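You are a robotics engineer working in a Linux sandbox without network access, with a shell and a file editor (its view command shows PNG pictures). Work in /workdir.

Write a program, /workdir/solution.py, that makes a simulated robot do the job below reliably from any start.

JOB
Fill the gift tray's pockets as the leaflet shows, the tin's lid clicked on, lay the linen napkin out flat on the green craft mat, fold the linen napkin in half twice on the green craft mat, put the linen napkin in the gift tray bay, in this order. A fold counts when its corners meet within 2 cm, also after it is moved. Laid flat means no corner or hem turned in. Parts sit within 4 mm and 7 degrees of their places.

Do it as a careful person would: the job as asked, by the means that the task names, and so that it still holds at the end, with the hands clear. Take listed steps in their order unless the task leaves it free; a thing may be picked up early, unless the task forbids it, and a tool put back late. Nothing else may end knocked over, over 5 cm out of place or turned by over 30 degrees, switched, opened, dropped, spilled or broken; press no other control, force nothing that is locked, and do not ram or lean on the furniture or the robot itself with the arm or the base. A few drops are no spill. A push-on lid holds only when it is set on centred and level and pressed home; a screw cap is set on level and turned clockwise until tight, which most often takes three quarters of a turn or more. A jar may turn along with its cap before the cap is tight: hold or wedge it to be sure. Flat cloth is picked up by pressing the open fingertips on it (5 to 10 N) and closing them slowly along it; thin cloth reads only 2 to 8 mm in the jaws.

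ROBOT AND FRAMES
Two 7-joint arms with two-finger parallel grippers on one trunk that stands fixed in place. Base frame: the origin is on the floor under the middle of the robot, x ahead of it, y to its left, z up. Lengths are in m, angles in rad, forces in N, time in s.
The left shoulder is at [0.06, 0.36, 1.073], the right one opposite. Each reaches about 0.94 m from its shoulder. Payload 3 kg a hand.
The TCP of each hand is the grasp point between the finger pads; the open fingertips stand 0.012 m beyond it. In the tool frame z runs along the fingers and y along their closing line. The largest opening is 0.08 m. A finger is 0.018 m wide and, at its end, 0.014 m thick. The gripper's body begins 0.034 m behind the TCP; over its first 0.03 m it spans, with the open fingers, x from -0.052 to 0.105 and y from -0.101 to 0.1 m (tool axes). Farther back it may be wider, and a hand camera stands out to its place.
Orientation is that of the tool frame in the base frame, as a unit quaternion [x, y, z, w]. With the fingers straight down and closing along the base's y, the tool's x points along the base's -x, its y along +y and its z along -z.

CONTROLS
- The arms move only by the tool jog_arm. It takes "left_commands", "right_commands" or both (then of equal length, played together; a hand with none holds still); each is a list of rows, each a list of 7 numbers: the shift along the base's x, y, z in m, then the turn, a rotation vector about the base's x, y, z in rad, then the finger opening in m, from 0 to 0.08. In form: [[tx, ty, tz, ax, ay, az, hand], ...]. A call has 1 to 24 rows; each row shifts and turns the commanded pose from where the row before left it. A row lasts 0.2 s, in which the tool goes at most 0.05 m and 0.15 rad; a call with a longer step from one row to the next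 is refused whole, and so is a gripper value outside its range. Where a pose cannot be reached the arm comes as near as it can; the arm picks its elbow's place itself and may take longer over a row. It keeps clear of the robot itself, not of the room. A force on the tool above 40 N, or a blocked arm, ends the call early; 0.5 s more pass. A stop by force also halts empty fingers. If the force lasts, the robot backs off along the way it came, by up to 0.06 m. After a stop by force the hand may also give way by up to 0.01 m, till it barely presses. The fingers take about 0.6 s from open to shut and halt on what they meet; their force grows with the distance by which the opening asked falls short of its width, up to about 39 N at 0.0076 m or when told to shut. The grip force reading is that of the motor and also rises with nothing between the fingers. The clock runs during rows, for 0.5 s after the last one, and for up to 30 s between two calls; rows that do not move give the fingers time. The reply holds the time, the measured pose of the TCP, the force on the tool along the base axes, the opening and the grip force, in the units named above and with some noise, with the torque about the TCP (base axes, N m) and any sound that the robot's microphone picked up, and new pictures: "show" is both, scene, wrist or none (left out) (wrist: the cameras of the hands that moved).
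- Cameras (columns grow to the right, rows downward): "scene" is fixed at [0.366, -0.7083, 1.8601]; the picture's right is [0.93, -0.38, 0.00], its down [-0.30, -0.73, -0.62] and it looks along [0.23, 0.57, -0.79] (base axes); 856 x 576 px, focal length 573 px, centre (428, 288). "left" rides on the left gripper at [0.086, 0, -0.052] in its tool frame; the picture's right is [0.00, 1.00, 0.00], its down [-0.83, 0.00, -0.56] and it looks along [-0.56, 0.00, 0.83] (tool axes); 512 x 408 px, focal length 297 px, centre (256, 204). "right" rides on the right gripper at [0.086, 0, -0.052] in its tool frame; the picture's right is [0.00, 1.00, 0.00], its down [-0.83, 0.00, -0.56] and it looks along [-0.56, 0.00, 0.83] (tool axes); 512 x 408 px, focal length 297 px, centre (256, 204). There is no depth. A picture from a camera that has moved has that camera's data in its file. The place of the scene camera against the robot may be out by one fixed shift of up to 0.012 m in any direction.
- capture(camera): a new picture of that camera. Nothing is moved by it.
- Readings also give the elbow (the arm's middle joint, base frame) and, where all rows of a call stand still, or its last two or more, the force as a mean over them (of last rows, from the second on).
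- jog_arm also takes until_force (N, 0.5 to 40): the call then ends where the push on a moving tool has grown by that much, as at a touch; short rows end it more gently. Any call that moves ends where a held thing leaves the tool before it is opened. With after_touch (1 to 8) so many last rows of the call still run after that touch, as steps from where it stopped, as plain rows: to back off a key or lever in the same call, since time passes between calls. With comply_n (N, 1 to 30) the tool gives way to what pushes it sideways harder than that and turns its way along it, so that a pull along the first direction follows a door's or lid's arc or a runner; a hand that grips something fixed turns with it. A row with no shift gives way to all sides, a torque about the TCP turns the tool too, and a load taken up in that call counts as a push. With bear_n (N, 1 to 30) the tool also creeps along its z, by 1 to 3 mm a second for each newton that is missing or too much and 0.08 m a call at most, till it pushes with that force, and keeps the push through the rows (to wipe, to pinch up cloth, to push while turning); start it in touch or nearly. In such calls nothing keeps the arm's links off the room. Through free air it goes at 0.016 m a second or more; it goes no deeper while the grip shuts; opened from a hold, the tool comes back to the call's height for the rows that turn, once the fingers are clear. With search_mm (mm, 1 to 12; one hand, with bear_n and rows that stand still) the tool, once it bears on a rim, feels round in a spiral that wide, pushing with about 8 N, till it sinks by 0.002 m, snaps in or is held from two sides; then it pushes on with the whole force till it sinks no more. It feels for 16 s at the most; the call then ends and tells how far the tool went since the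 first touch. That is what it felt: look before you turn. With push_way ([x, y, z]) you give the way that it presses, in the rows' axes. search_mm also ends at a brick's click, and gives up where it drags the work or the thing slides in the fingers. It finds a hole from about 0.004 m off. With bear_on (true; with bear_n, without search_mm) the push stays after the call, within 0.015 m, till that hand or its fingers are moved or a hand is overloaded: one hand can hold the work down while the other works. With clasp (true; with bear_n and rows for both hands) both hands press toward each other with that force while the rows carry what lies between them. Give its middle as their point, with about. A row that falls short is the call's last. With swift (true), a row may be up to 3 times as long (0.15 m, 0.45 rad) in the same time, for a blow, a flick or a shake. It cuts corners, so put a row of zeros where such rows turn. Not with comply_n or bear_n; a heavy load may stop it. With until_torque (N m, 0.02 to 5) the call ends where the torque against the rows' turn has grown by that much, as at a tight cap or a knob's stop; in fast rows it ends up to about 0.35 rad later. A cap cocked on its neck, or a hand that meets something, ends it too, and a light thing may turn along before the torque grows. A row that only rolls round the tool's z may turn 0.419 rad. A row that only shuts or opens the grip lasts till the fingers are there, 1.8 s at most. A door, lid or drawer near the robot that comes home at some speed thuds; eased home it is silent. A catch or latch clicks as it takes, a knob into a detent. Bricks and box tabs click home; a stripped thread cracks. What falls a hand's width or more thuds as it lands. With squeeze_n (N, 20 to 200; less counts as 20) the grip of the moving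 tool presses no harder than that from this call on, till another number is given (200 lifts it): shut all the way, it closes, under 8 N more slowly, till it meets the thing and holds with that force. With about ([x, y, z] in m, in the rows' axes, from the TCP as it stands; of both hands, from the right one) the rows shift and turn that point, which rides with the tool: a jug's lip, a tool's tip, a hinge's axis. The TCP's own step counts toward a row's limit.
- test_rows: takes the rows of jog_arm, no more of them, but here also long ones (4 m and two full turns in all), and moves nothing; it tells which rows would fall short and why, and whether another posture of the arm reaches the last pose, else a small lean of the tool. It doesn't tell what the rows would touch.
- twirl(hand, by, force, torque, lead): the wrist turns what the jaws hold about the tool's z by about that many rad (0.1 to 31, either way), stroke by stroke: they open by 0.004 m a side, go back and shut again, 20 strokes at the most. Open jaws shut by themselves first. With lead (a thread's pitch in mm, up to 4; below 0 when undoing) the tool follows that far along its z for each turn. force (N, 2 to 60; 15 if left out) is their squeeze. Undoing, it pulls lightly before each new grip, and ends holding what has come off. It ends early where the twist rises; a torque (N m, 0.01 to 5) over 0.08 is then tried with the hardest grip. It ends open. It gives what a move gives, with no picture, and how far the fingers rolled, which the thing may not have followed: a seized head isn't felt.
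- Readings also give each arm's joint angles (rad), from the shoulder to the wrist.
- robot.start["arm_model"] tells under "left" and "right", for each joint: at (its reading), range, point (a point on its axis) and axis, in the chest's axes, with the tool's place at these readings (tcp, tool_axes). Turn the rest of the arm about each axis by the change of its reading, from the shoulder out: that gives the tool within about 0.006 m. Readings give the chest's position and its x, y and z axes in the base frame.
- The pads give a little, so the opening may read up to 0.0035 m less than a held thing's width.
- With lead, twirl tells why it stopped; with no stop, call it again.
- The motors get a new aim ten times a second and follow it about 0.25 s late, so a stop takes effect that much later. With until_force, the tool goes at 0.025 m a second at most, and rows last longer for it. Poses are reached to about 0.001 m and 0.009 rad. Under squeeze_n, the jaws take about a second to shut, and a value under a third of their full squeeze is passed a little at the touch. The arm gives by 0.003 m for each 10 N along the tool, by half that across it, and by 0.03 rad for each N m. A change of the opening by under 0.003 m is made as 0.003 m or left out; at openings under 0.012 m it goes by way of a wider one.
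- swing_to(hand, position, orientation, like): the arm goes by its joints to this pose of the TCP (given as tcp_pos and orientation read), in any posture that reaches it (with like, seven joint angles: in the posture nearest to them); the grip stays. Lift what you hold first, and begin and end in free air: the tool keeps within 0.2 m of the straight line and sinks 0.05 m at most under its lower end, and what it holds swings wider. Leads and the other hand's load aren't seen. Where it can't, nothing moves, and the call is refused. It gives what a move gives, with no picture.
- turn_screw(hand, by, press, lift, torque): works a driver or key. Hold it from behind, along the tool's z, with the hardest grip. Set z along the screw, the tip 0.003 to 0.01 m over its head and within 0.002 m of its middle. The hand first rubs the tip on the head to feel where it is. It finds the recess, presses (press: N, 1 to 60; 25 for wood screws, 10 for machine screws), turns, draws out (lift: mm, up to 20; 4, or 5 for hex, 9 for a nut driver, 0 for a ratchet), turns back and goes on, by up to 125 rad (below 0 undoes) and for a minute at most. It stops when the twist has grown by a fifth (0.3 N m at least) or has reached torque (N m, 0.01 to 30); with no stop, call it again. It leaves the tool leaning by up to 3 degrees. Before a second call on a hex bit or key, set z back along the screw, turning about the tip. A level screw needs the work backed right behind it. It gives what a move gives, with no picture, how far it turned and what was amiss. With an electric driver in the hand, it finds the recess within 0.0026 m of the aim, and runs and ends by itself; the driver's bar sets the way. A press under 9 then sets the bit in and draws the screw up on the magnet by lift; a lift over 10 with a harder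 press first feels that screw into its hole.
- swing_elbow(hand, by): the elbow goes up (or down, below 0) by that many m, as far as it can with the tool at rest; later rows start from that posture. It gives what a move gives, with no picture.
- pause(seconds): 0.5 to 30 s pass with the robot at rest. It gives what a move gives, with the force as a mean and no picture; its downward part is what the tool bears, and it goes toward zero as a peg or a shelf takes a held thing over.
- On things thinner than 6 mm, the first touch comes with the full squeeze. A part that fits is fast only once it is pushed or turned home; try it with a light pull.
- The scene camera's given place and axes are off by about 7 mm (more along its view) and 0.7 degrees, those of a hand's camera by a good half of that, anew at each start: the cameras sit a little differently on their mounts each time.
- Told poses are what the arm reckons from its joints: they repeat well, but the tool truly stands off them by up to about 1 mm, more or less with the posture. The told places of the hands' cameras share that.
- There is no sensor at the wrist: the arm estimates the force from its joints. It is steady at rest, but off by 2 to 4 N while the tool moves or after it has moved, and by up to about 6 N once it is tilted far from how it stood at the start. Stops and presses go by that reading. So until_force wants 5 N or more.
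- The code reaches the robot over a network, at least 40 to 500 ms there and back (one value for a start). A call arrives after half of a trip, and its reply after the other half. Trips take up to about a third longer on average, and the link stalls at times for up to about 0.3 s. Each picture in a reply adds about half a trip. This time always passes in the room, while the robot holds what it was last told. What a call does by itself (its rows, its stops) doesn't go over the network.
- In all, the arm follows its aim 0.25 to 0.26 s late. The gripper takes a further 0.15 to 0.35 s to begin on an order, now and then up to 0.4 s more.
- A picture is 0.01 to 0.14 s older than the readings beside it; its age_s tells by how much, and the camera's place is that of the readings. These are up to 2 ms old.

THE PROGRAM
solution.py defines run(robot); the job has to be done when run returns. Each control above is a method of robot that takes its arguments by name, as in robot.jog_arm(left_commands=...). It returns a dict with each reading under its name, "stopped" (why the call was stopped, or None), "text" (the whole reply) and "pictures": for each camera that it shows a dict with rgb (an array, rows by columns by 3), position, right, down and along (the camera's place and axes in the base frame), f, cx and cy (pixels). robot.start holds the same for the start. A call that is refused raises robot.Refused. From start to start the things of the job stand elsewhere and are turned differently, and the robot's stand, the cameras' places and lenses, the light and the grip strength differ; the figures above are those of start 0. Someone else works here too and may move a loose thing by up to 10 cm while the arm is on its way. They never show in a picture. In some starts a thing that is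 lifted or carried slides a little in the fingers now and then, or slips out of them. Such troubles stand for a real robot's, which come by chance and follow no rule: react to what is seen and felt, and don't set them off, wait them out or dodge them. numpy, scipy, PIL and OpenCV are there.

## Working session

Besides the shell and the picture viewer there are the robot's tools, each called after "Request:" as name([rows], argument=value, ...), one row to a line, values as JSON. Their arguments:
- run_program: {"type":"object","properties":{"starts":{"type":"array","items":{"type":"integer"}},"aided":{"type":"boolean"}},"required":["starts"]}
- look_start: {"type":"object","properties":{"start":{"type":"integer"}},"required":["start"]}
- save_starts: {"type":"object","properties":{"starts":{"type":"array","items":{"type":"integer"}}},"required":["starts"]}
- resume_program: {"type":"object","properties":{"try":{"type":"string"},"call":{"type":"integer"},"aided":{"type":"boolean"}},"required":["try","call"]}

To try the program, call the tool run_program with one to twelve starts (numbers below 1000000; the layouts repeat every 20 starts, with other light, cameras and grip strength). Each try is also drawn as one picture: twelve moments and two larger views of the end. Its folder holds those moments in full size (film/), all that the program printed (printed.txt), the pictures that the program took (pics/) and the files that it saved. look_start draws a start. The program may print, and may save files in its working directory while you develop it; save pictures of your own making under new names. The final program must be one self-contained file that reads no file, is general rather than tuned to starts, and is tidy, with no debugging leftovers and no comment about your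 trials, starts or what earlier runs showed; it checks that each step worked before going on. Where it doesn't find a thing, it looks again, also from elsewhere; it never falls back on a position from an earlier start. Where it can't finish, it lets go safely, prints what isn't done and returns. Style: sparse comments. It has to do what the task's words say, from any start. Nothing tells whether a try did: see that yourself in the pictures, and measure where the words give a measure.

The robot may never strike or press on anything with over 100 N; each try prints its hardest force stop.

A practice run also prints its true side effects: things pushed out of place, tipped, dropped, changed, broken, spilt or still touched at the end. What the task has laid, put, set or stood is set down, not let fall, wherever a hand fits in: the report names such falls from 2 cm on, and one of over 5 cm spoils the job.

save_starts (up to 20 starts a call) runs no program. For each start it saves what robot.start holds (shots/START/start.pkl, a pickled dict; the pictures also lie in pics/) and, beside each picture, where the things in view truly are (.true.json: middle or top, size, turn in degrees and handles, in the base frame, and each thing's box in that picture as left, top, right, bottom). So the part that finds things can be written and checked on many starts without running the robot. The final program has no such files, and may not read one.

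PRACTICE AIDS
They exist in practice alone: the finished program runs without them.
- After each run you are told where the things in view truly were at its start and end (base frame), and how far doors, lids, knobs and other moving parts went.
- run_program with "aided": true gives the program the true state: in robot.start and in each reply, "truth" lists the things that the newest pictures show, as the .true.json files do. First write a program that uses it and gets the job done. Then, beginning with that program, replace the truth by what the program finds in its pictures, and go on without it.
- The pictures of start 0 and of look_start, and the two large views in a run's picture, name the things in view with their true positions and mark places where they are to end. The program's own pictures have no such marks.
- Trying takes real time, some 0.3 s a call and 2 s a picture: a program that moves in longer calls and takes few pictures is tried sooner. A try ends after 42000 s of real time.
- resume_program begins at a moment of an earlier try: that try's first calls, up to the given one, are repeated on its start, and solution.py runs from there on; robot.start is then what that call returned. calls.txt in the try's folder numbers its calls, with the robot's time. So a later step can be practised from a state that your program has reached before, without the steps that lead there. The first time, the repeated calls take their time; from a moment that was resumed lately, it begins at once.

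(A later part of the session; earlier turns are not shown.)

```bash
cd /workdir; sed -n 1,330p src/cloth.py
```

```text
# ---------------------------------------------------------------- handling the napkin

TOUCH = MAT + TIPS
OTHER = {"left": "right", "right": "left"}
FLANK = {"left": 1, "right": -1}
FACING = {"left": np.radians(-90), "right": np.radians(107)}
SWEEP = {"left": np.radians([-125, -58]), "right": np.radians([85, 133])}
HIGHEST = {"left": 1.5, "right": 1.44}
LOWEST = {"left": 1.0, "right": 1.04}
RAISED = np.radians(34)
ONE_LAYER = 0.00205
BITE = 0.051
INSET = 0.016
ROUNDS = 6


def aslant(way, pitch):
    """Fingers toward this bearing and this far above level, the camera on top."""
    return upright(way + np.pi, -SQUARE - pitch)


def stance(hand, xy, yaw, floor=MAT, lean=0.0):
    """The pose that presses both fingertips down at xy, or None where it is out of reach."""
    for lean in sorted(np.radians(np.arange(-31, 23)), key=lambda a: abs(a - lean)):
        ahead = TIPS * np.sin(lean) - 0.007 * np.clip(lean / 0.1, -1, 1)
        pos = at(xy - ahead * heading(yaw), floor - 0.0007 + TIPS * np.cos(lean) + 0.007 * abs(np.sin(lean)))
        if 0.26 < stretch(hand, pos, upright(yaw, lean)) < 0.694:
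            return pos, upright(yaw, lean), lean
    return None


def into_reach(xy):
    """The least shift that lets the right hand pinch at this place."""
    away = xy - SHOULDER["right"][:2]
    return -unit(away) * max(norm(away) - 0.808, 0)


class Pinch:
    """Where and how a hand pinches; slide is the way it goes while it shuts."""

    def __init__(self, hand, xy, yaw, opening, slide=(0, 0), floor=MAT, lean=0.0):
        self.hand, self.xy, self.yaw, self.opening = hand, np.asarray(xy, float), yaw, opening
        self.slide = np.asarray(slide, float)
        self.pose = stance(hand, self.xy, yaw, floor, lean)


def side_pinch(hand, xy, inward, bite, floor=MAT, lean=0.0):
    """Closes evenly along a side with the camera outside, a little askew where the arm reaches no other way."""
    yaw = easy_yaw(hand, xy, bearing(inward), 2 * np.pi)
    pinches = [Pinch(hand, xy, yaw + FLANK[hand] * skew, bite, floor=floor, lean=lean) for skew in np.arange(0, 0.5, 0.06)]
    return next((p for p in pinches if p.pose), pinches[0])


def closing(opening, steps, slide=(0, 0)):
    """Rows that shut the fingers slowly; the slight rocking keeps the rows from waiting on the fingers."""
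    openings = [*np.linspace(opening, 0.013, steps)[1:], 0.0, 0.0, 0.0]
    return [[*np.divide(slide, len(openings)), 0, 0, 0, 0.02 * (-1) ** i, o] for i, o in enumerate(openings)]


class Hold:
    """Cloth held taut between both hands. Its angle is the bearing from the right hand to the left one, its height the left hand's."""

    def __init__(self, rig, width=None, leans=(0.0, 0.0), rise=0.0):
        span = (rig.pos("left") - rig.pos("right"))[:2]
        self.angle, self.width, self.rise = bearing(span), width or norm(span), rise
        self.leans, self.yaws = dict(zip(HANDS, leans)), {h: rig.yaw(h) - self.angle for h in HANDS}

    def station(self, xy, z, angle, roll=0.0, width=None):
        station = {}
        for hand in HANDS:
            pos = at(xy + FLANK[hand] * (width or self.width) / 2 * heading(angle), z + self.rise * (hand == "right"))
            rot = Rot.from_rotvec(at(-roll * heading(angle), 0)) * upright(angle + self.yaws[hand], self.leans[hand])
            station[hand] = pos, reaching(hand, pos, rot)
        return station

    def within_reach(self, xy, z, angle, roll):
        for _ in range(40):
            pos, rot = self.station(xy, z, angle, roll)["right"]
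            if stretch("right", pos, rot) <= 0.692:
                break
            xy = xy - 0.005 * heading(radial("right", pos) * (z > 0.9))
        return xy


class Napkin:
    """The work on the napkin."""

    def __init__(self, rig, packer):
        self.rig, self.packer = rig, packer
        self.mat, self.place, self.spot = None, None, None
        self.stage, self.dog_ear = "heaped", None

    @property
    def tray(self):
        return self.packer.tray

    @property
    def bay(self):
        return Frame(self.tray.world(BAY), self.tray.yaw, (0.106, 0.108))

    # ------------------------------------------------------------ looking

    def view_from(self, xy, height):
        rig, xy, lean = self.rig, np.asarray(xy, float), np.radians(-20)
        yaw = float(np.clip(radial("left", xy), -0.3, 0.3))
        pos = viewpoint(at(xy - heading(yaw) * height * 0.15, MAT + height), yaw, lean)
        while stretch("left", pos, upright(yaw, lean)) > 0.68:
            pos, lean = pos - at(heading(radial("left", pos)) * 0.015, 0), lean + 0.03
        rig.travel(*rig.route("left", pos, yaw, lean, OPEN))
        rig.untwist("left")
        return rig.look("left")

    def find_mat(self):
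        """Finds the mat, the napkin's place at the corner that both arms reach, and the spot where the napkin is hung."""
        views, guess = [], self.tray.world([0.12, 0.48])
        for _ in range(4):
            views.append(self.view_from(guess - [0.02, 0], 0.58))
            for mat in map(green_area, (views[-1:], views)):
                if mat is not None and mat.half.min() > 0.255:
                    self.mat, self.place = mat, Frame(mat.world(0.012 - mat.half), mat.yaw, (0, 0))
                    self.spot = np.array([0.48, np.clip(mat.centre[1] - 0.2, 0.12, 0.17)])
                    while norm(self.place.world([0, SIDE]) - SHOULDER["left"][:2]) < 0.29 or self.place.centre[0] < 0.33:
                        self.place.centre = self.place.world([0.005, 0])
                    log("mat", mat.centre, mat.yaw, mat.half, "origin", self.place.centre)  #DBG
                    return
            guess = np.array([0.6, 0.4]) if mat is None else mat.centre
        raise Trouble("the mat was not found")

    def outline(self, view, z):
        mask = napkin_pixels(view, self.mat, self.packer.brown)
        shape = None if mask is None else Outline(view, mask, z)
        if shape is not None:  #DBG
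            dbg_shape(self, shape)  #DBG
        return shape

    def survey(self, xy, height=0.44, z=MAT + 0.002):
        for guess, above in ((xy, height), (self.mat.centre, 0.56), (self.tray.world([0.2, 0.06]), 0.5), (self.tray.centre, 0.5)):
            shape = self.outline(self.view_from(guess, above), z)
            if shape is not None and (shape.seen.mean() < 0.98 or norm(shape.centre - guess) > 0.12):
                shape = self.outline(self.view_from(shape.centre, height + 0.03), z)
            if shape is not None and shape.area > 0.004:
                return shape
        raise Trouble("the napkin was not found")

    def sight(self, hand, turn, z, top, depth):
        """What the hand's camera, at this height, sees of the hanging cloth from top down."""
        rot = aslant(FACING[hand] + 0.4 * turn, RAISED)
        pos = at(self.spot - 0.27 * heading(FACING[hand] + turn), z) - rot.apply(CAMERA_AT)
        self.move({hand: (at(pos, max(pos[2], LOWEST[hand])), rot, OPEN)}, {"rows": 1})
        return Screen(self.rig.look(hand), at(self.spot, top), depth)

    # ------------------------------------------------------------ moves

    def move(self, *stations, **options):
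        stopped = self.rig.travel(*stations, **options)
        if stopped:
            raise Trouble(f"a move ended early: {stopped}")

    def lifted(self, hand, by, shift=(0, 0)):
        """The pose of a hand that rises from where it aims."""
        pos, rot = self.rig.aim[hand]
        return pos + at(shift, by), reaching(hand, pos + at(shift, by), rot)

    def park(self):
        """Takes the right hand out of the way, past the left one if need be."""
        rig = self.rig
        for _ in range(3):
            pos = rig.pos("right")
            if not rig.travel({"right": (at(pos - [0, 0.03, 0], max(pos[2], 0.88)),)}, *rig.route("right", at([0.40, self.tray.centre[1] - 0.32], 1.02), 0.3, 0.0)):
                break
            rig.travel(*rig.route("left", at([0.5, rig.pos("left")[1] + 0.1], max(rig.pos("left")[2], 1.1)), 0.3))
            rig.untwist("left")
        rig.untwist("right")

    def hover(self, pinches, above=0.05):
        if any(p.pose is None for p in pinches):
            raise Trouble("the napkin is out of reach")
        wide = 0.04 * (len(pinches) > 1)
        for p in sorted(pinches, key=lambda p: p.hand):
            self.move(*self.rig.route(p.hand, p.pose[0] + [0, FLANK[p.hand] * wide, above + wide / 2], p.yaw, p.pose[2], p.opening))
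        self.move(*({p.hand: (p.pose[0] + UP * z, p.pose[1]) for p in pinches} | {"pace": 0.03} for z in (0.04, 0.018)))
        self.rig.settle(*(p.hand for p in pinches))

    def pinch(self, *pinches, above=0.05):
        """Sets the fingertips down and closes them along the cloth, without a rest in between."""
        rig, rows = self.rig, {}
        self.hover(pinches, above)
        for p in pinches:
            down = np.r_[p.pose[0] - rig.pos(p.hand), (p.pose[1] * rig.rot(p.hand).inv()).as_rotvec()]
            rows[p.hand] = [[*(down * t), p.opening] for t in (0.4, 0.3, 0.2, 0.1)] + closing(p.opening, int(p.opening / 0.0065), p.slide)
        rig.play(rows, squeeze_n=200)
        for p in pinches: rig.look(p.hand)  #DBG
        rig.travel({p.hand: (rig.pos(p.hand) + UP * 0.025,) for p in pinches} | {"pace": 0.013})
        return all(self.holds(p.hand) for p in pinches)

    def holds(self, hand):
        return self.rig.grip[hand] < 0.01 and self.rig.width(hand) >= 0.0011

    def check(self, *hands):
        for hand in hands:
            if not self.holds(hand):
                raise Trouble(f"the {hand} hand holds no cloth")

    def drop(self, *hands):
        self.rig.travel({h: (None, None, 0.04) for h in hands}, {h: self.lifted(h, 0.08) for h in hands})

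    def abandon(self):
        """Sets down on the mat whatever the hands still hold, and takes them clear."""
        rig = self.rig
        holders = sorted(filter(self.holds, HANDS), key=lambda h: rig.pos(h)[2])
        if max(rig.pos(h)[2] for h in holders or HANDS) < TOUCH + 0.05:
            holders = []
        for hand in HANDS:
            if hand not in holders[-1:]:
                pos = rig.pos(hand)
                aside = at(pos[:2] + [0, FLANK[hand] * 0.12 * (pos[2] > 0.95)], max(pos[2], 0.95))
                rig.travel({hand: (None, None, 0.05)}, {hand: (aside, reaching(hand, aside, rig.rot(hand)))})
        if "right" not in holders[-1:]:
            self.park()
        if "left" not in holders[-1:]:
            rig.travel(*rig.route("left", at(self.place.world([0.2, 0.42]), 1.15), 0.0))
        for hand in holders[-1:]:
            xy = self.place.world([0.1, 0.08] if hand == "right" else [0.2, 0.2])
            for place, z in ((rig.pos(hand), 1.25), (xy + [0.06, 0], 1.2), (xy, TOUCH + 0.03)):
                rig.travel(*rig.route(hand, at(place, z), radial(hand, place)), pace=0.035)
            self.drop(hand)
            self.park()

    def glide(self, hold, xy, z, angle):
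        """Carries the hold gently, rising first."""
        left, right = map(self.rig.pos, HANDS)
        start = np.r_[(left + right)[:2] / 2, hold.angle, norm((left - right)[:2]), left[2]]
        way = np.r_[xy, angle, hold.width, z] - start
        n = 4 + int(max(norm(way[:2]) + abs(way[2]) * hold.width / 2, abs(way[2]) * 0.35, abs(way[4])) / 0.03)
        stations = []
        for t in np.arange(1, n + 1) / n:
            s = start + way * np.repeat([0.5 - 0.5 * np.cos(np.pi * t), np.sin(SQUARE * t)], (4, 1))
            stations.append(hold.station(s[:2], s[4], s[2], width=s[3]))
        self.move(*stations, {"rows": 3})
        self.rig.settle(*HANDS)
        self.check(*HANDS)

    def draw(self, hold, end, angle, path, pace=0.035, roll=0.0):
        """Lifts the cloth clear, then draws it toward the robot through distances from the end and heights, the fingertips trailing by roll."""
        steps = []
        for i, (distance, height) in enumerate(path):
            local, trail = self.mat.local(end) + [distance, 0], roll * min(i / 2, 1)
            xy = self.mat.world([min(local[0], self.mat.half[0] - 0.06), local[1]])
            steps.append((hold.within_reach(xy, TOUCH + height, angle, trail), TOUCH + height, angle, trail))
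        log("DRAW", [np.round(self.place.local(s[0]), 3).tolist() for s in steps])  #DBG
        self.glide(hold, *steps[0][:3])
        self.rig.look("left")  #DBG
        self.move(*(hold.station(*step) for step in steps[1:]), pace=pace)
        self.check(*HANDS)

    def shove(self, xy, yaw, path, floor):
        """The left fingertips press on the cloth and take it along a path of places and turns."""
        yaw = easy_yaw("left", xy, yaw, turn=path[-1][1])
        path = [(xy, 0.0)] + path
        presses = [Pinch("left", place, yaw + turn, OPEN, floor=floor) for place, turn in path]
        if any(p.pose is None for p in presses):
            raise Trouble("the napkin is out of reach")
        self.hover(presses[:1])
        stations = [{"left": b.pose[:2], "rows": int(max(norm(b.xy - a.xy) / 0.018, abs(b.yaw - a.yaw) / 0.12)) + 1} for a, b in zip(presses, presses[1:])]
        self.rig.travel({"left": presses[0].pose[:2], "pace": 0.005}, *stations, {"left": (presses[-1].pose[0] + UP * 0.06,), "pace": 0.025})

    # ------------------------------------------------------------ opening it out in the air

    def grab(self, shape, by_top):
        """The left hand takes the napkin and hangs it up: a heap by its top, a folded one by its top layer at the open corner."""
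        rig, folded = self.rig, self.stage == "folded"
        core = shape.core(0.025 if folded else 0.04)
        wanted = shape.centre if by_top else shape.quad[2 if folded else 3 if self.dog_ear is None else self.dog_ear]
        beyond = np.abs(norm(core - SHOULDER["left"][:2], axis=1) - 0.59) - 0.23
        on_rim = self.tray.holds(core, -0.045) & ~self.bay.holds(core, 0.045)
        xy = core[np.argmin(norm(core - wanted, axis=1) + 10 * np.maximum(beyond, 0) + on_rim)]
        floor = MAT + 0.003 * self.tray.holds(xy) + 0.001 * np.clip(SIDE ** 2 / shape.area - 1, 0, 4)
        yaw = self.tray.yaw - SQUARE if self.tray.holds(xy) else radial("left", xy)
        pinches = [Pinch("left", xy, yaw, bite, floor=floor - deeper) for bite, deeper in ((0.035, 0), (0.06, 0), (0.07, 0.002))[not folded:]]
        if by_top and pinches[0].pose:
            pos, _, lean = pinches[0].pose
            self.move(*rig.route("left", pos + UP * 0.1, yaw, lean, 0.04))
            for height in (0.04, 0.02):
                if not self.holds("left"):
                    self.move({"left": (None, None, 0.04)}, {"left": (pos + UP * height,), "pace": 0.015}, {"left": (None, None, 0.0)}, squeeze_n=200)
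        for pinch in pinches:
            if not self.holds("left"):
                self.pinch(pinch, above=0.08)
        self.check("left")
        self.stage = "heaped"
        self.move(*rig.route("left", at(xy + 0.1 * (self.spot - xy), 1.0), yaw), pace=0.035)
        self.move(*rig.route("left", at(xy + 0.6 * (self.spot - xy), 1.25), 0.3), pace=0.035)
        self.move(*rig.route("left", at(self.spot, HIGHEST["left"]), SQUARE, np.radians(-60)), pace=0.035)

    def approach(self, hand, point, way, opening):
        """Brings the raised fingers round a point of the hanging cloth. Tells the way back."""
        way = np.clip(FACING[hand] + wrap(way - FACING[hand], np.pi), *SWEEP[hand])
        back = -at(heading(way), 0.25)
        self.move({hand: (point + 0.08 * back, aslant(way, RAISED), opening)}, {hand: (point + 0.04 * back,), "pace": 0.025},
                  {hand: (point,), "pace": 0.014})
        self.rig.look(hand)  #DBG
        return 0.12 * back * [1, 1, 0]

    def take(self, hand, point, way, opening, side=0, most=OPEN):
        """Closes on a point of the hanging cloth, the finger on that side at rest. Backs off from an empty or too thick bite."""
        back, aside = self.approach(hand, point, way, opening), at(across(heading(way)) * side * 0.45 * opening, 0)
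        self.move(*({hand: (point + t * aside, None, opening * (1 - t))} for t in (0.2, 0.4, 0.6, 1) if side), {hand: (None, None, 0.0)}, squeeze_n=200)
        dbg_take(self.rig, hand, way)  #DBG
        if side: self.rig.look(hand)  #DBG
        bite = self.rig.width(hand) * self.holds(hand)
        if not 0 < bite < most:
            self.move({hand: (point, None, opening)}, {hand: (point + back,)})
        return bite

    def comb(self, hand, tip, way):
        """Draws the nearly shut fingers down over the hanging tip, which turns a dog-ear out."""
        tag("comb"); print("comb", end=" ")  #DBG
        back = self.approach(hand, tip + UP * 0.038, way, OPEN)
        self.move({hand: (None, None, 0.004)})
        self.rig.look(hand)  #DBG
        self.rig.travel({hand: (tip - UP * 0.04,)}, pace=0.005, until_force=12)
        self.rig.look(hand)  #DBG
        self.move({hand: (None, None, OPEN)}, {hand: (tip - UP * 0.04 + back,)})

    def level(self, middle, apart, rots):
        """Swings both hands about each other till they are level, never farther apart than the cloth allows."""
        rig = self.rig
        start, span = (rig.pos("left") + rig.pos("right")) / 2, rig.pos("left") - rig.pos("right")
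```

```bash
cd /workdir; sed -n 331,644p src/cloth.py
```

```text
        swing = Rot.align_vectors([[0, 1, 0]], [span])[0].as_rotvec()
        turns = {h: (rots[h] * rig.rot(h).inv()).as_rotvec() for h in HANDS}
        stations = []
        for t in np.arange(1, 9) / 8:
            half = Rot.from_rotvec(swing * t).apply(span) * (1 + t * (apart / norm(span) - 1)) / 2
            stations.append({h: (start + t * (middle - start) + FLANK[h] * half, Rot.from_rotvec(turns[h] * t) * rig.rot(h)) for h in HANDS})
        self.move(*stations, pace=0.03)

    def lowest_tip(self, hand):
        """The lowest tip of what the other hand holds, and the bearing along which it lies."""
        top, screens = HIGHEST[OTHER[hand]], []
        for drop in (0.36, 0.22):
            screens = [self.sight(hand, 0, top - drop, top - 0.04, 0.48)]
            if low := screens[0].lowest():
                screens += [self.sight(hand, aside, min(low[0][2], 1.32), low[0][2] + 0.14, 0.2) for aside in (-0.42, 0.42)]
                break
        found = hanging_tip(screens)
        dbg_tip(self.rig, OTHER[hand], found)  #DBG
        if found is None or norm(found[0][:2] - self.spot) > 0.16 or not 0.11 < top - found[0][2] < 0.485:
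            raise Trouble("no tip of the napkin hangs free")
        return found

    def hand_over(self, hand, comb=False):
        """The hand takes the lowest tip of what the other one holds, which then lets go."""
        rig, holder = self.rig, OTHER[hand]
        tag("tip " + hand)  #DBG
        if time.time() - _T0 > V["wall"]: raise SystemError("wall")  #DBG
        if rig.rot(hand).apply(UP)[2] < -0.85:
            self.move(*rig.route(hand, at(self.spot + [0, FLANK[hand] * 0.36], 1.12), FACING[hand] + FLANK[hand] * (np.pi - 0.2), -0.35, OPEN))
        for attempt in range(4):
            turn = attempt % 2 * (0.4 if hand == "right" else 0.28)
            self.move({holder: (at(self.spot, HIGHEST[holder]), aslant(FACING[holder] - turn, np.radians(-30)))}, pace=0.025)
            self.check(holder)
            if comb and not attempt:
                self.comb(hand, *self.lowest_tip(hand))
            tip, way = self.lowest_tip(hand)
            if self.take(hand, tip + UP * (0.016 + 0.005 * (hand == "right") + 0.009 * attempt), way, 0.075):
                break
        self.check(hand)
        self.level(at(self.spot, 1.33), np.clip(norm(rig.pos("left") - rig.pos("right")), 0.12, 0.22), {h: aslant(FACING[h], np.radians(-50)) for h in HANDS})
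        self.check(hand)
        self.move({holder: (None, None, 0.05)}, {holder: (at(self.spot + [0, FLANK[holder] * 0.24], 1.3),)})

    def second_corner(self):
        """The right hand takes the higher of the two corners that hang beside the left hand's. Tells the yaw that untwists the hem."""
        rig, top = self.rig, at(self.spot, 1.41)
        tag("B")  #DBG
        self.move(*rig.route("left", top, 1.5, 0.0), pace=0.025)
        yaws, bites, depth = list(np.radians([-65, -130, -195, 5, 70])), [], 0.017
        for attempt in range(10):
            if not yaws or attempt > 7 + len(bites) or len(bites) > 2:
                break
            yaw = yaws.pop(0)
            self.move(*rig.route("left", top, yaw, 0.0), {"rows": 8})
            self.check("left")
            found = outer_corner([self.sight("right", turn, top[2] - drop, top[2] - 0.19, 0.18) for turn, drop in ((0, 0.22), (-0.42, 0.32), (0.42, 0.32))])
            dbg_corner(rig, yaw, found)  #DBG
            if found is None or not 0.23 < top[2] - found[0][2] < 0.303:
                continue
            tip, hem, side = found
            inward = bearing(top - tip)
            way = bearing(hem) + np.clip(wrap(inward - bearing(hem)), -0.6, 0.6)
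            turn = wrap(FACING["right"] - side * 0.3 - way)
            way = np.clip(FACING["right"] + wrap(way - FACING["right"]), *SWEEP["right"])
            if abs(wrap(way - bearing(hem))) > 0.9 or abs(wrap(way - inward)) > 1.15:
                yaws.insert(0, np.clip(wrap(yaw + turn + 1.2) - 1.2, -3.9, 1.5))
                continue
            bites.append(self.take("right", tip + depth * unit(hem + unit(top - tip)), way, 0.03, side, ONE_LAYER if len(bites) < 2 else OPEN))
            if self.holds("right"):
                wound = wrap(side * (yaw - inward) - 1.83) + 1.83
                log("WOUND", side, np.degrees(wound))  #DBG
                return SQUARE + 2 * np.pi * round((yaw - side * wound - inward) / (2 * np.pi))
            yaws.insert(0, yaw)
            depth = 0.013 if bites[-1] else depth + 0.005
        return None

    def taut_width(self):
        """Draws the hands apart till the hem pulls at them. Tells how far apart they hold it without a pull."""
        rig, pulls = self.rig, []
        while len(pulls) < 7 and (not pulls or pulls[-1] < min(pulls) + 3):
            self.move({h: (rig.aim[h][0] + [0, FLANK[h] * 0.003, 0],) for h in HANDS}, {"rows": 2})
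            pulls.append((rig.force("right") - rig.force("left"))[1] / 2)
        log("PULLS", np.array(pulls), norm(rig.aim["left"][0] - rig.aim["right"][0]))  #DBG
        return norm(rig.aim["left"][0] - rig.aim["right"][0]) - 0.008

    def unfurl(self):
        """Ends with the napkin hanging open from two neighbouring corners."""
        rig = self.rig
        for swap in range(4):
            self.hand_over("right")
            self.hand_over("left", comb=self.dog_ear is not None and not swap)
            yaw = self.second_corner() if rig.width("left") < ONE_LAYER + 0.001 * (swap > 1) + 0.0001 else None
            if yaw is not None:
                break
            self.move(*rig.route("left", at(self.spot, 1.41), 1.5, 0.0))
        else:
            raise Trouble("no second corner came free")
        tag("lay")  #DBG
        yaw = float(np.clip(yaw, radial("left", self.place.world([0, SIDE])) - 3.45, 1.5))
        log("untwist", np.degrees(yaw))  #DBG
        self.move(*rig.route("left", rig.pos("left") - UP * 0.02, yaw, 0.0))
        yaws, lean = {"left": yaw, "right": radial("right", self.place.centre) - 1.96}, np.radians(-15)
        self.level(at(self.spot + [0, 0.03], 1.2), 0.272, {h: upright(yaws[h], lean) for h in HANDS})
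        self.check(*HANDS)
        hold = Hold(rig, self.taut_width(), (lean, lean))
        hold.yaws = {h: yaws[h] - SQUARE for h in HANDS}
        return hold

    def lay(self, hold):
        """Draws the napkin out on the mat toward the robot, brushing its lower hem back first."""
        end = self.place.world([0.032, SIDE / 2 + 0.002])
        run = min(self.mat.half[0] - 0.06 - self.mat.local(end)[0], 0.42)
        self.draw(hold, end, self.mat.yaw + SQUARE - 0.04,
                  [(run, 0.355), (run - 0.01, 0.332), (run - 0.05, 0.312), (run - 0.09, 0.288), (0.16, 0.14), (0.035, 0.045), (0, 0.026)])
        self.rig.look("left"); self.rig.look("right")  #DBG
        self.drop(*HANDS)
        self.stage = "spread"
        self.park()

    def smooth(self, shape, middle, stretched):
        """Both hands press beside two opposite corners and draw them apart, till the napkin is square about this middle."""
        tag("S")  #DBG
        presses, goals, diagonal = [], {}, self.mat.yaw + np.pi / 4
        for hand, k in (("right", 0), ("left", 2)):
            inward, least = unit(shape.quad[k - 2] - shape.quad[k]), max(0.036, 2 * min(shape.blunt[k], 0.025) + 0.02)
            inset = next((d for d in np.arange(least, 0.1, 0.004) if depth_in(shape.points, shape.quad[k] + inward * d) > 0.017), 0.1)
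            presses.append(Pinch(hand, shape.quad[k] + inward * inset, diagonal, 0.012))
            goal = middle + FLANK[hand] * ((SIDE + stretched) / 2 ** 0.5 - inset) * heading(diagonal)
            goals[hand] = stance(hand, goal, diagonal, lean=presses[-1].pose[2] if presses[-1].pose else 0.0)
        if None in goals.values():
            raise Trouble("the napkin is out of reach")
        self.hover(presses, 0.04)
        self.move({p.hand: p.pose[:2] for p in presses} | {"pace": 0.005}, {h: goal[:2] for h, goal in goals.items()} | {"pace": 0.008, "rows": 5},
                  {h: (goal[0] + UP * 0.06,) for h, goal in goals.items()} | {"pace": 0.02})
        self.park()

    def onto_mat(self, middle):
        local = self.place.local(middle) - SIDE / 2
        return (np.clip(local, -0.002, [0.05, 0.03]) - local) @ self.place.axes

    def toward_right_hand(self, middle):
        return into_reach(middle - (SIDE / 2 - 0.016) * self.place.axes[1])

    def even_out(self, shift_of):
        """Smooths the napkin till it lies flat and square, and needs no further shift."""
        stretched = 0.0
        for attempt in range(4):
            tag("o")  #DBG
            shape, slack = self.survey(self.place.world([0.17, 0.19])), min(0.0016 * attempt, 0.0033)
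            spread, middle = shape.area / SIDE ** 2, shape.quad[::2].mean(0)
            self.dog_ear = int(np.argmax(shape.blunt)) if spread > 0.93 and 0.0095 < shape.blunt.max() < 0.035 else None
            if (shape.is_oblong((0.323, 0.342), (0.323, 0.342), 0.0058 + slack, 0.0058 + slack) and abs(shape.skew) < 0.007 + 2 * slack
                    and norm(shift_of(middle)) < 0.005 and abs(shape.turn - self.mat.yaw) < 0.03):
                return shape
            if spread < (0.8, 0.92, 0.945, 2)[attempt] or shape.blunt.max() > 0.04:
                break
            stretched += np.clip(0.35 * shape.skew, -0.003, 0.003) * (attempt > 0)
            self.smooth(shape, middle + shift_of(middle), stretched)
        raise Trouble("the napkin does not lie flat")

    def flatten(self, shape, by_top):
        """Lays the napkin flat on the mat, then brings its right hem within the right hand's reach."""
        tag("grab")  #DBG
        self.grab(shape, by_top)
        self.lay(self.unfurl())
        shape = self.even_out(self.onto_mat)
        return self.even_out(self.toward_right_hand) if norm(self.toward_right_hand(shape.quad.mean(0))) > 0.005 else shape

    # ------------------------------------------------------------ folding

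    def drape(self, hold, end, path, roll=0.0):
        """Lays the doubled cloth down behind the hands and lets its crease tip over."""
        rig, way = self.rig, -heading(self.mat.yaw)
        self.draw(hold, end, self.mat.yaw + SQUARE, path, 0.03, roll)
        rig.look("left")  #DBG
        rig.travel({h: (rig.aim[h][0] + at(way * 0.012, 0.002), None, 0.03) for h in HANDS} | {"rows": 4})
        rig.travel({h: self.lifted(h, 0.012, way * 0.04) for h in HANDS} | {"pace": 0.015},
                   {h: self.lifted(h, 0.1, way * 0.04 + [0, FLANK[h] * 0.02]) for h in HANDS})
        self.park()

    def expect(self, shape, length, width, dent, blunt):
        dbg_gaps(shape.is_oblong(length, width, dent, blunt))  #DBG
        if dbg_lenient(): return shape  #DBG
        if not shape.is_oblong(length, width, dent, blunt):
            raise Trouble("the napkin's corners do not meet")
        return shape

    def first_fold(self, shape):
        """Both hands lift the napkin by the middles of its side hems."""
        tag("F1")  #DBG
        ends = {"right": shape.quad[:2].mean(0), "left": shape.quad[2:].mean(0)}
        line, bias = unit(ends["left"] - ends["right"]), V["bias"]
        self.pinch(*(side_pinch(h, ends[h] - FLANK[h] * line * INSET - bias[h] * across(line), -FLANK[h] * line, BITE) for h in HANDS), above=0.04)
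        self.check(*HANDS)
        self.stage = "folded"
        end = self.place.world([max(0.065, 0.445 - self.place.centre[0]), 0.18])
        self.drape(Hold(self.rig), end, [(0.192, 0.172), (0.147, 0.122), (0.075, 0.075), (0.025, 0.03), (0, 0.007)])
        tag("o1")  #DBG
        return self.expect(self.survey(end + [0.06, 0], 0.38, MAT + 0.003), (0.161, 0.173), (0.326, 0.344), 0.0058, 0.0085)

    def turn_strip(self, shape):
        """Turns the strip on the mat till it points at the robot, its crease to the right."""
        tag("R")  #DBG
        angle = bearing(shape.quad[2:].mean(0) - shape.quad[:2].mean(0)) - SQUARE
        turn, end = wrap(self.mat.yaw + SQUARE - angle), np.array([0.17, 0.135])
        while end[1] > 0.088 and norm(self.place.world(end - [0, 0.068]) - SHOULDER["right"][:2]) > 0.77:
            end[1] -= 0.005
        end = self.place.world(end) + into_reach(self.place.world(end - [0, 0.068]))
        self.shove(shape.quad.mean(0), angle, [(self.place.world([0.185, 0.19]), 0.3 * turn), (self.place.world([0.185, 0.17]), 0.7 * turn), (end, turn)], MAT)
        tag("o1b")  #DBG
        return self.expect(self.survey(end, 0.38, MAT + 0.003), (0.324, 0.346), (0.16, 0.175), 0.009, 0.01)

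    def arch(self, shape):
        """The right hand lifts the strip by its crease, so that both layers stand as one arch, whose open side the left hand takes."""
        rig, line = self.rig, across(heading(shape.turn))
        pinch = side_pinch("right", shape.quad[:2].mean(0) + INSET * line + V["along"] * heading(shape.turn), line, BITE, MAT - 0.0013, np.radians(22))
        yaw, goal = easy_yaw("left", shape.centre, bearing(-line), 2 * np.pi), at(pinch.xy + 0.136 * line, MAT + 0.042)
        log("ARCH skew", np.degrees(pinch.yaw - bearing(line)), pinch.pose and np.degrees(pinch.pose[2]), self.place.local(pinch.xy))  #DBG
        self.move(*rig.route("left", goal + at(0.072 * line, 0.048), yaw, np.radians(36), 0.075))
        self.pinch(pinch, above=0.04)
        self.check("right")
        top = pinch.pose[0] + at(0.0195 * line, 0.089)
        self.move({"right": (top, reaching("right", top, upright(pinch.yaw, np.radians(8))))}, pace=0.015)
        self.move({"left": (goal + at(0.04 * line, 0.01),)}, {"left": (goal,), "pace": 0.015})
        rig.look("left")  #DBG
        rig.play({"left": closing(0.075, 8)}, squeeze_n=200)
        rig.look("left"); print("w%d/%d" % (rig.width("left") * 1e4, rig.width("right") * 1e4), end=" ")  #DBG
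        self.check(*HANDS)
        if rig.width("left") < 0.0027:
            raise Trouble("the left hand holds only one layer")
        return {"left": yaw, "right": pinch.yaw}

    def second_fold(self, shape):
        """Swings the arch level about the right hand and drapes it."""
        tag("F2")  #DBG
        rig, yaws = self.rig, self.arch(shape)
        leans, pivot, span = np.radians([16.4, 27.6]), rig.pos("right"), rig.pos("left") - rig.pos("right")
        swing = Rot.from_rotvec(at(heading(shape.turn) * np.radians(19.6), 0))
        places = pivot + UP * 0.02 + swing.apply(span - 0.002 * unit(span)), pivot + UP * 0.02
        self.move({h: (pos, reaching(h, pos, upright(yaws[h], lean))) for h, pos, lean in zip(HANDS, places, leans)} | {"rows": 5}, {"rows": 2})
        end = self.place.world([max(0.045, 0.46 - self.place.centre[0]), max(self.place.local(shape.centre)[1], 0.1)])
        self.drape(Hold(rig, leans=leans, rise=places[1][2] - places[0][2]), end,
                   [(0.22, 0.175), (0.19, 0.14), (0.1, 0.08), (0.04, 0.045), (0, 0.028)], np.radians(25))
        tag("o2")  #DBG
        shape = self.survey(end + [0.065, 0], 0.28, MAT + 0.005)
        return self.expect(shape, (0.161, 0.176), (0.161, 0.176), 0.0075, 0.009)

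    # ------------------------------------------------------------ stowing

    def line_up(self, shape, goal):
        """Slides the packet along the mat and sets it square to the tray."""
        tag("U")  #DBG
        middle, turn = shape.quad.mean(0), wrap(self.tray.yaw - shape.turn)
        self.shove(middle + 0.025 * heading(shape.turn), shape.turn,
                   [(middle + t * (goal - middle) + 0.025 * heading(self.tray.yaw), t * turn) for t in (0.4, 0.7, 1)], MAT + 0.002)
        tag("o2b")  #DBG
        return self.expect(self.survey(goal, 0.28, MAT + 0.005), (0.16, 0.178), (0.16, 0.178), 0.009, 0.011)

    def stow(self, shape):
        """Takes the packet by its closed corner and draws it over the rim into the bay."""
        tag("refind")  #DBG
        self.move(*self.rig.route("left", at(self.place.world([0.15, 0.35]), 1.05), 0.0))
        self.packer.refind_tray()
        self.park()
        rig, way, goal, inner = self.rig, -unit(self.tray.axes.sum(0)), self.bay.world([0.012, 0]), V["inner"]
        shape = self.line_up(shape, goal - way * 0.335)
        tag("T")  #DBG
        bite = inner + 0.012
        pinch = Pinch("left", shape.quad[0] + way * (bite / 2 - inner), bearing(way) + SQUARE, bite, -way * (bite - 0.008) / 2, MAT + 0.002)
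        self.pinch(pinch, above=0.06)
        self.check("left")
        start, end = rig.pos("left")[:2], goal + way * (norm(shape.quad[0] - shape.quad.mean(0)) - inner + 0.01)
        self.move({"left": (at(start + way * 0.02, V["lift"]), upright(pinch.yaw))}, {"left": (at(end - way * 0.04, V["lift"]),)},
                  {"left": (at(end, RIM + TIPS + 0.004),)}, pace=0.015)
        rig.look("left")  #DBG
        rig.travel({"left": (None, None, 0.04), "rows": 4})
        rig.travel({"left": (at(end + way * 0.015, 0.8),), "pace": 0.01}, {"left": (at(end + way * 0.015, 0.88),)})

    def centre_in_bay(self):
        """Slides the packet off the rim where it rests on it."""
        for attempt in range(4):
            tag("o3")  #DBG
            shape = self.survey(self.bay.centre, 0.3, MAT + 0.008)
            off, turn = self.bay.local(shape.quad.mean(0)), wrap(self.bay.yaw - shape.turn)
            log("BAY", off, np.degrees(turn), self.bay.half - np.abs(self.bay.local(shape.points)).max(0))  #DBG
            if self.bay.holds(shape.points, 0.003).all():
                closeups(self, shape, True)  #DBG
                return self.expect(shape, (0.157, 0.183), (0.157, 0.183), 0.011, 0.014)
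            if attempt == 3 or norm(off) > 0.08:
                raise Trouble("the napkin does not lie in the bay")
            tag("C"); print("C", end=" ")  #DBG
            press = np.clip(off, -0.03, 0.03)
            self.shove(self.bay.world(press), self.bay.yaw - SQUARE - turn / 2, [(self.bay.world(np.clip(press - off, -0.03, 0.03)), turn)], MAT + 0.005)

    def work(self):
        """Does the job from the opening out to the stowing, and over again where a step fails."""
        self.park()
        self.find_mat()
        guess, problem = self.tray.world([0.21, 0.065]), None
        for attempt in range(ROUNDS):
            if time.time() - _T0 > V["wall"]: raise Trouble("wall")  #DBG
            tag("o0"); print("|", end=" ")  #DBG
            shape, guess = self.survey(guess), self.place.world([0.17, 0.19])
            try:
                shape = self.flatten(shape, self.stage == "heaped" and attempt % 2 == 0)
                self.stow(self.second_fold(self.turn_strip(self.first_fold(shape))))
                self.centre_in_bay()
                if dbg_again(self): continue  #DBG
                return
            except Trouble as trouble:
                dbg_trouble(trouble)  #DBG
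                problem = trouble
                self.abandon()
        raise problem
```

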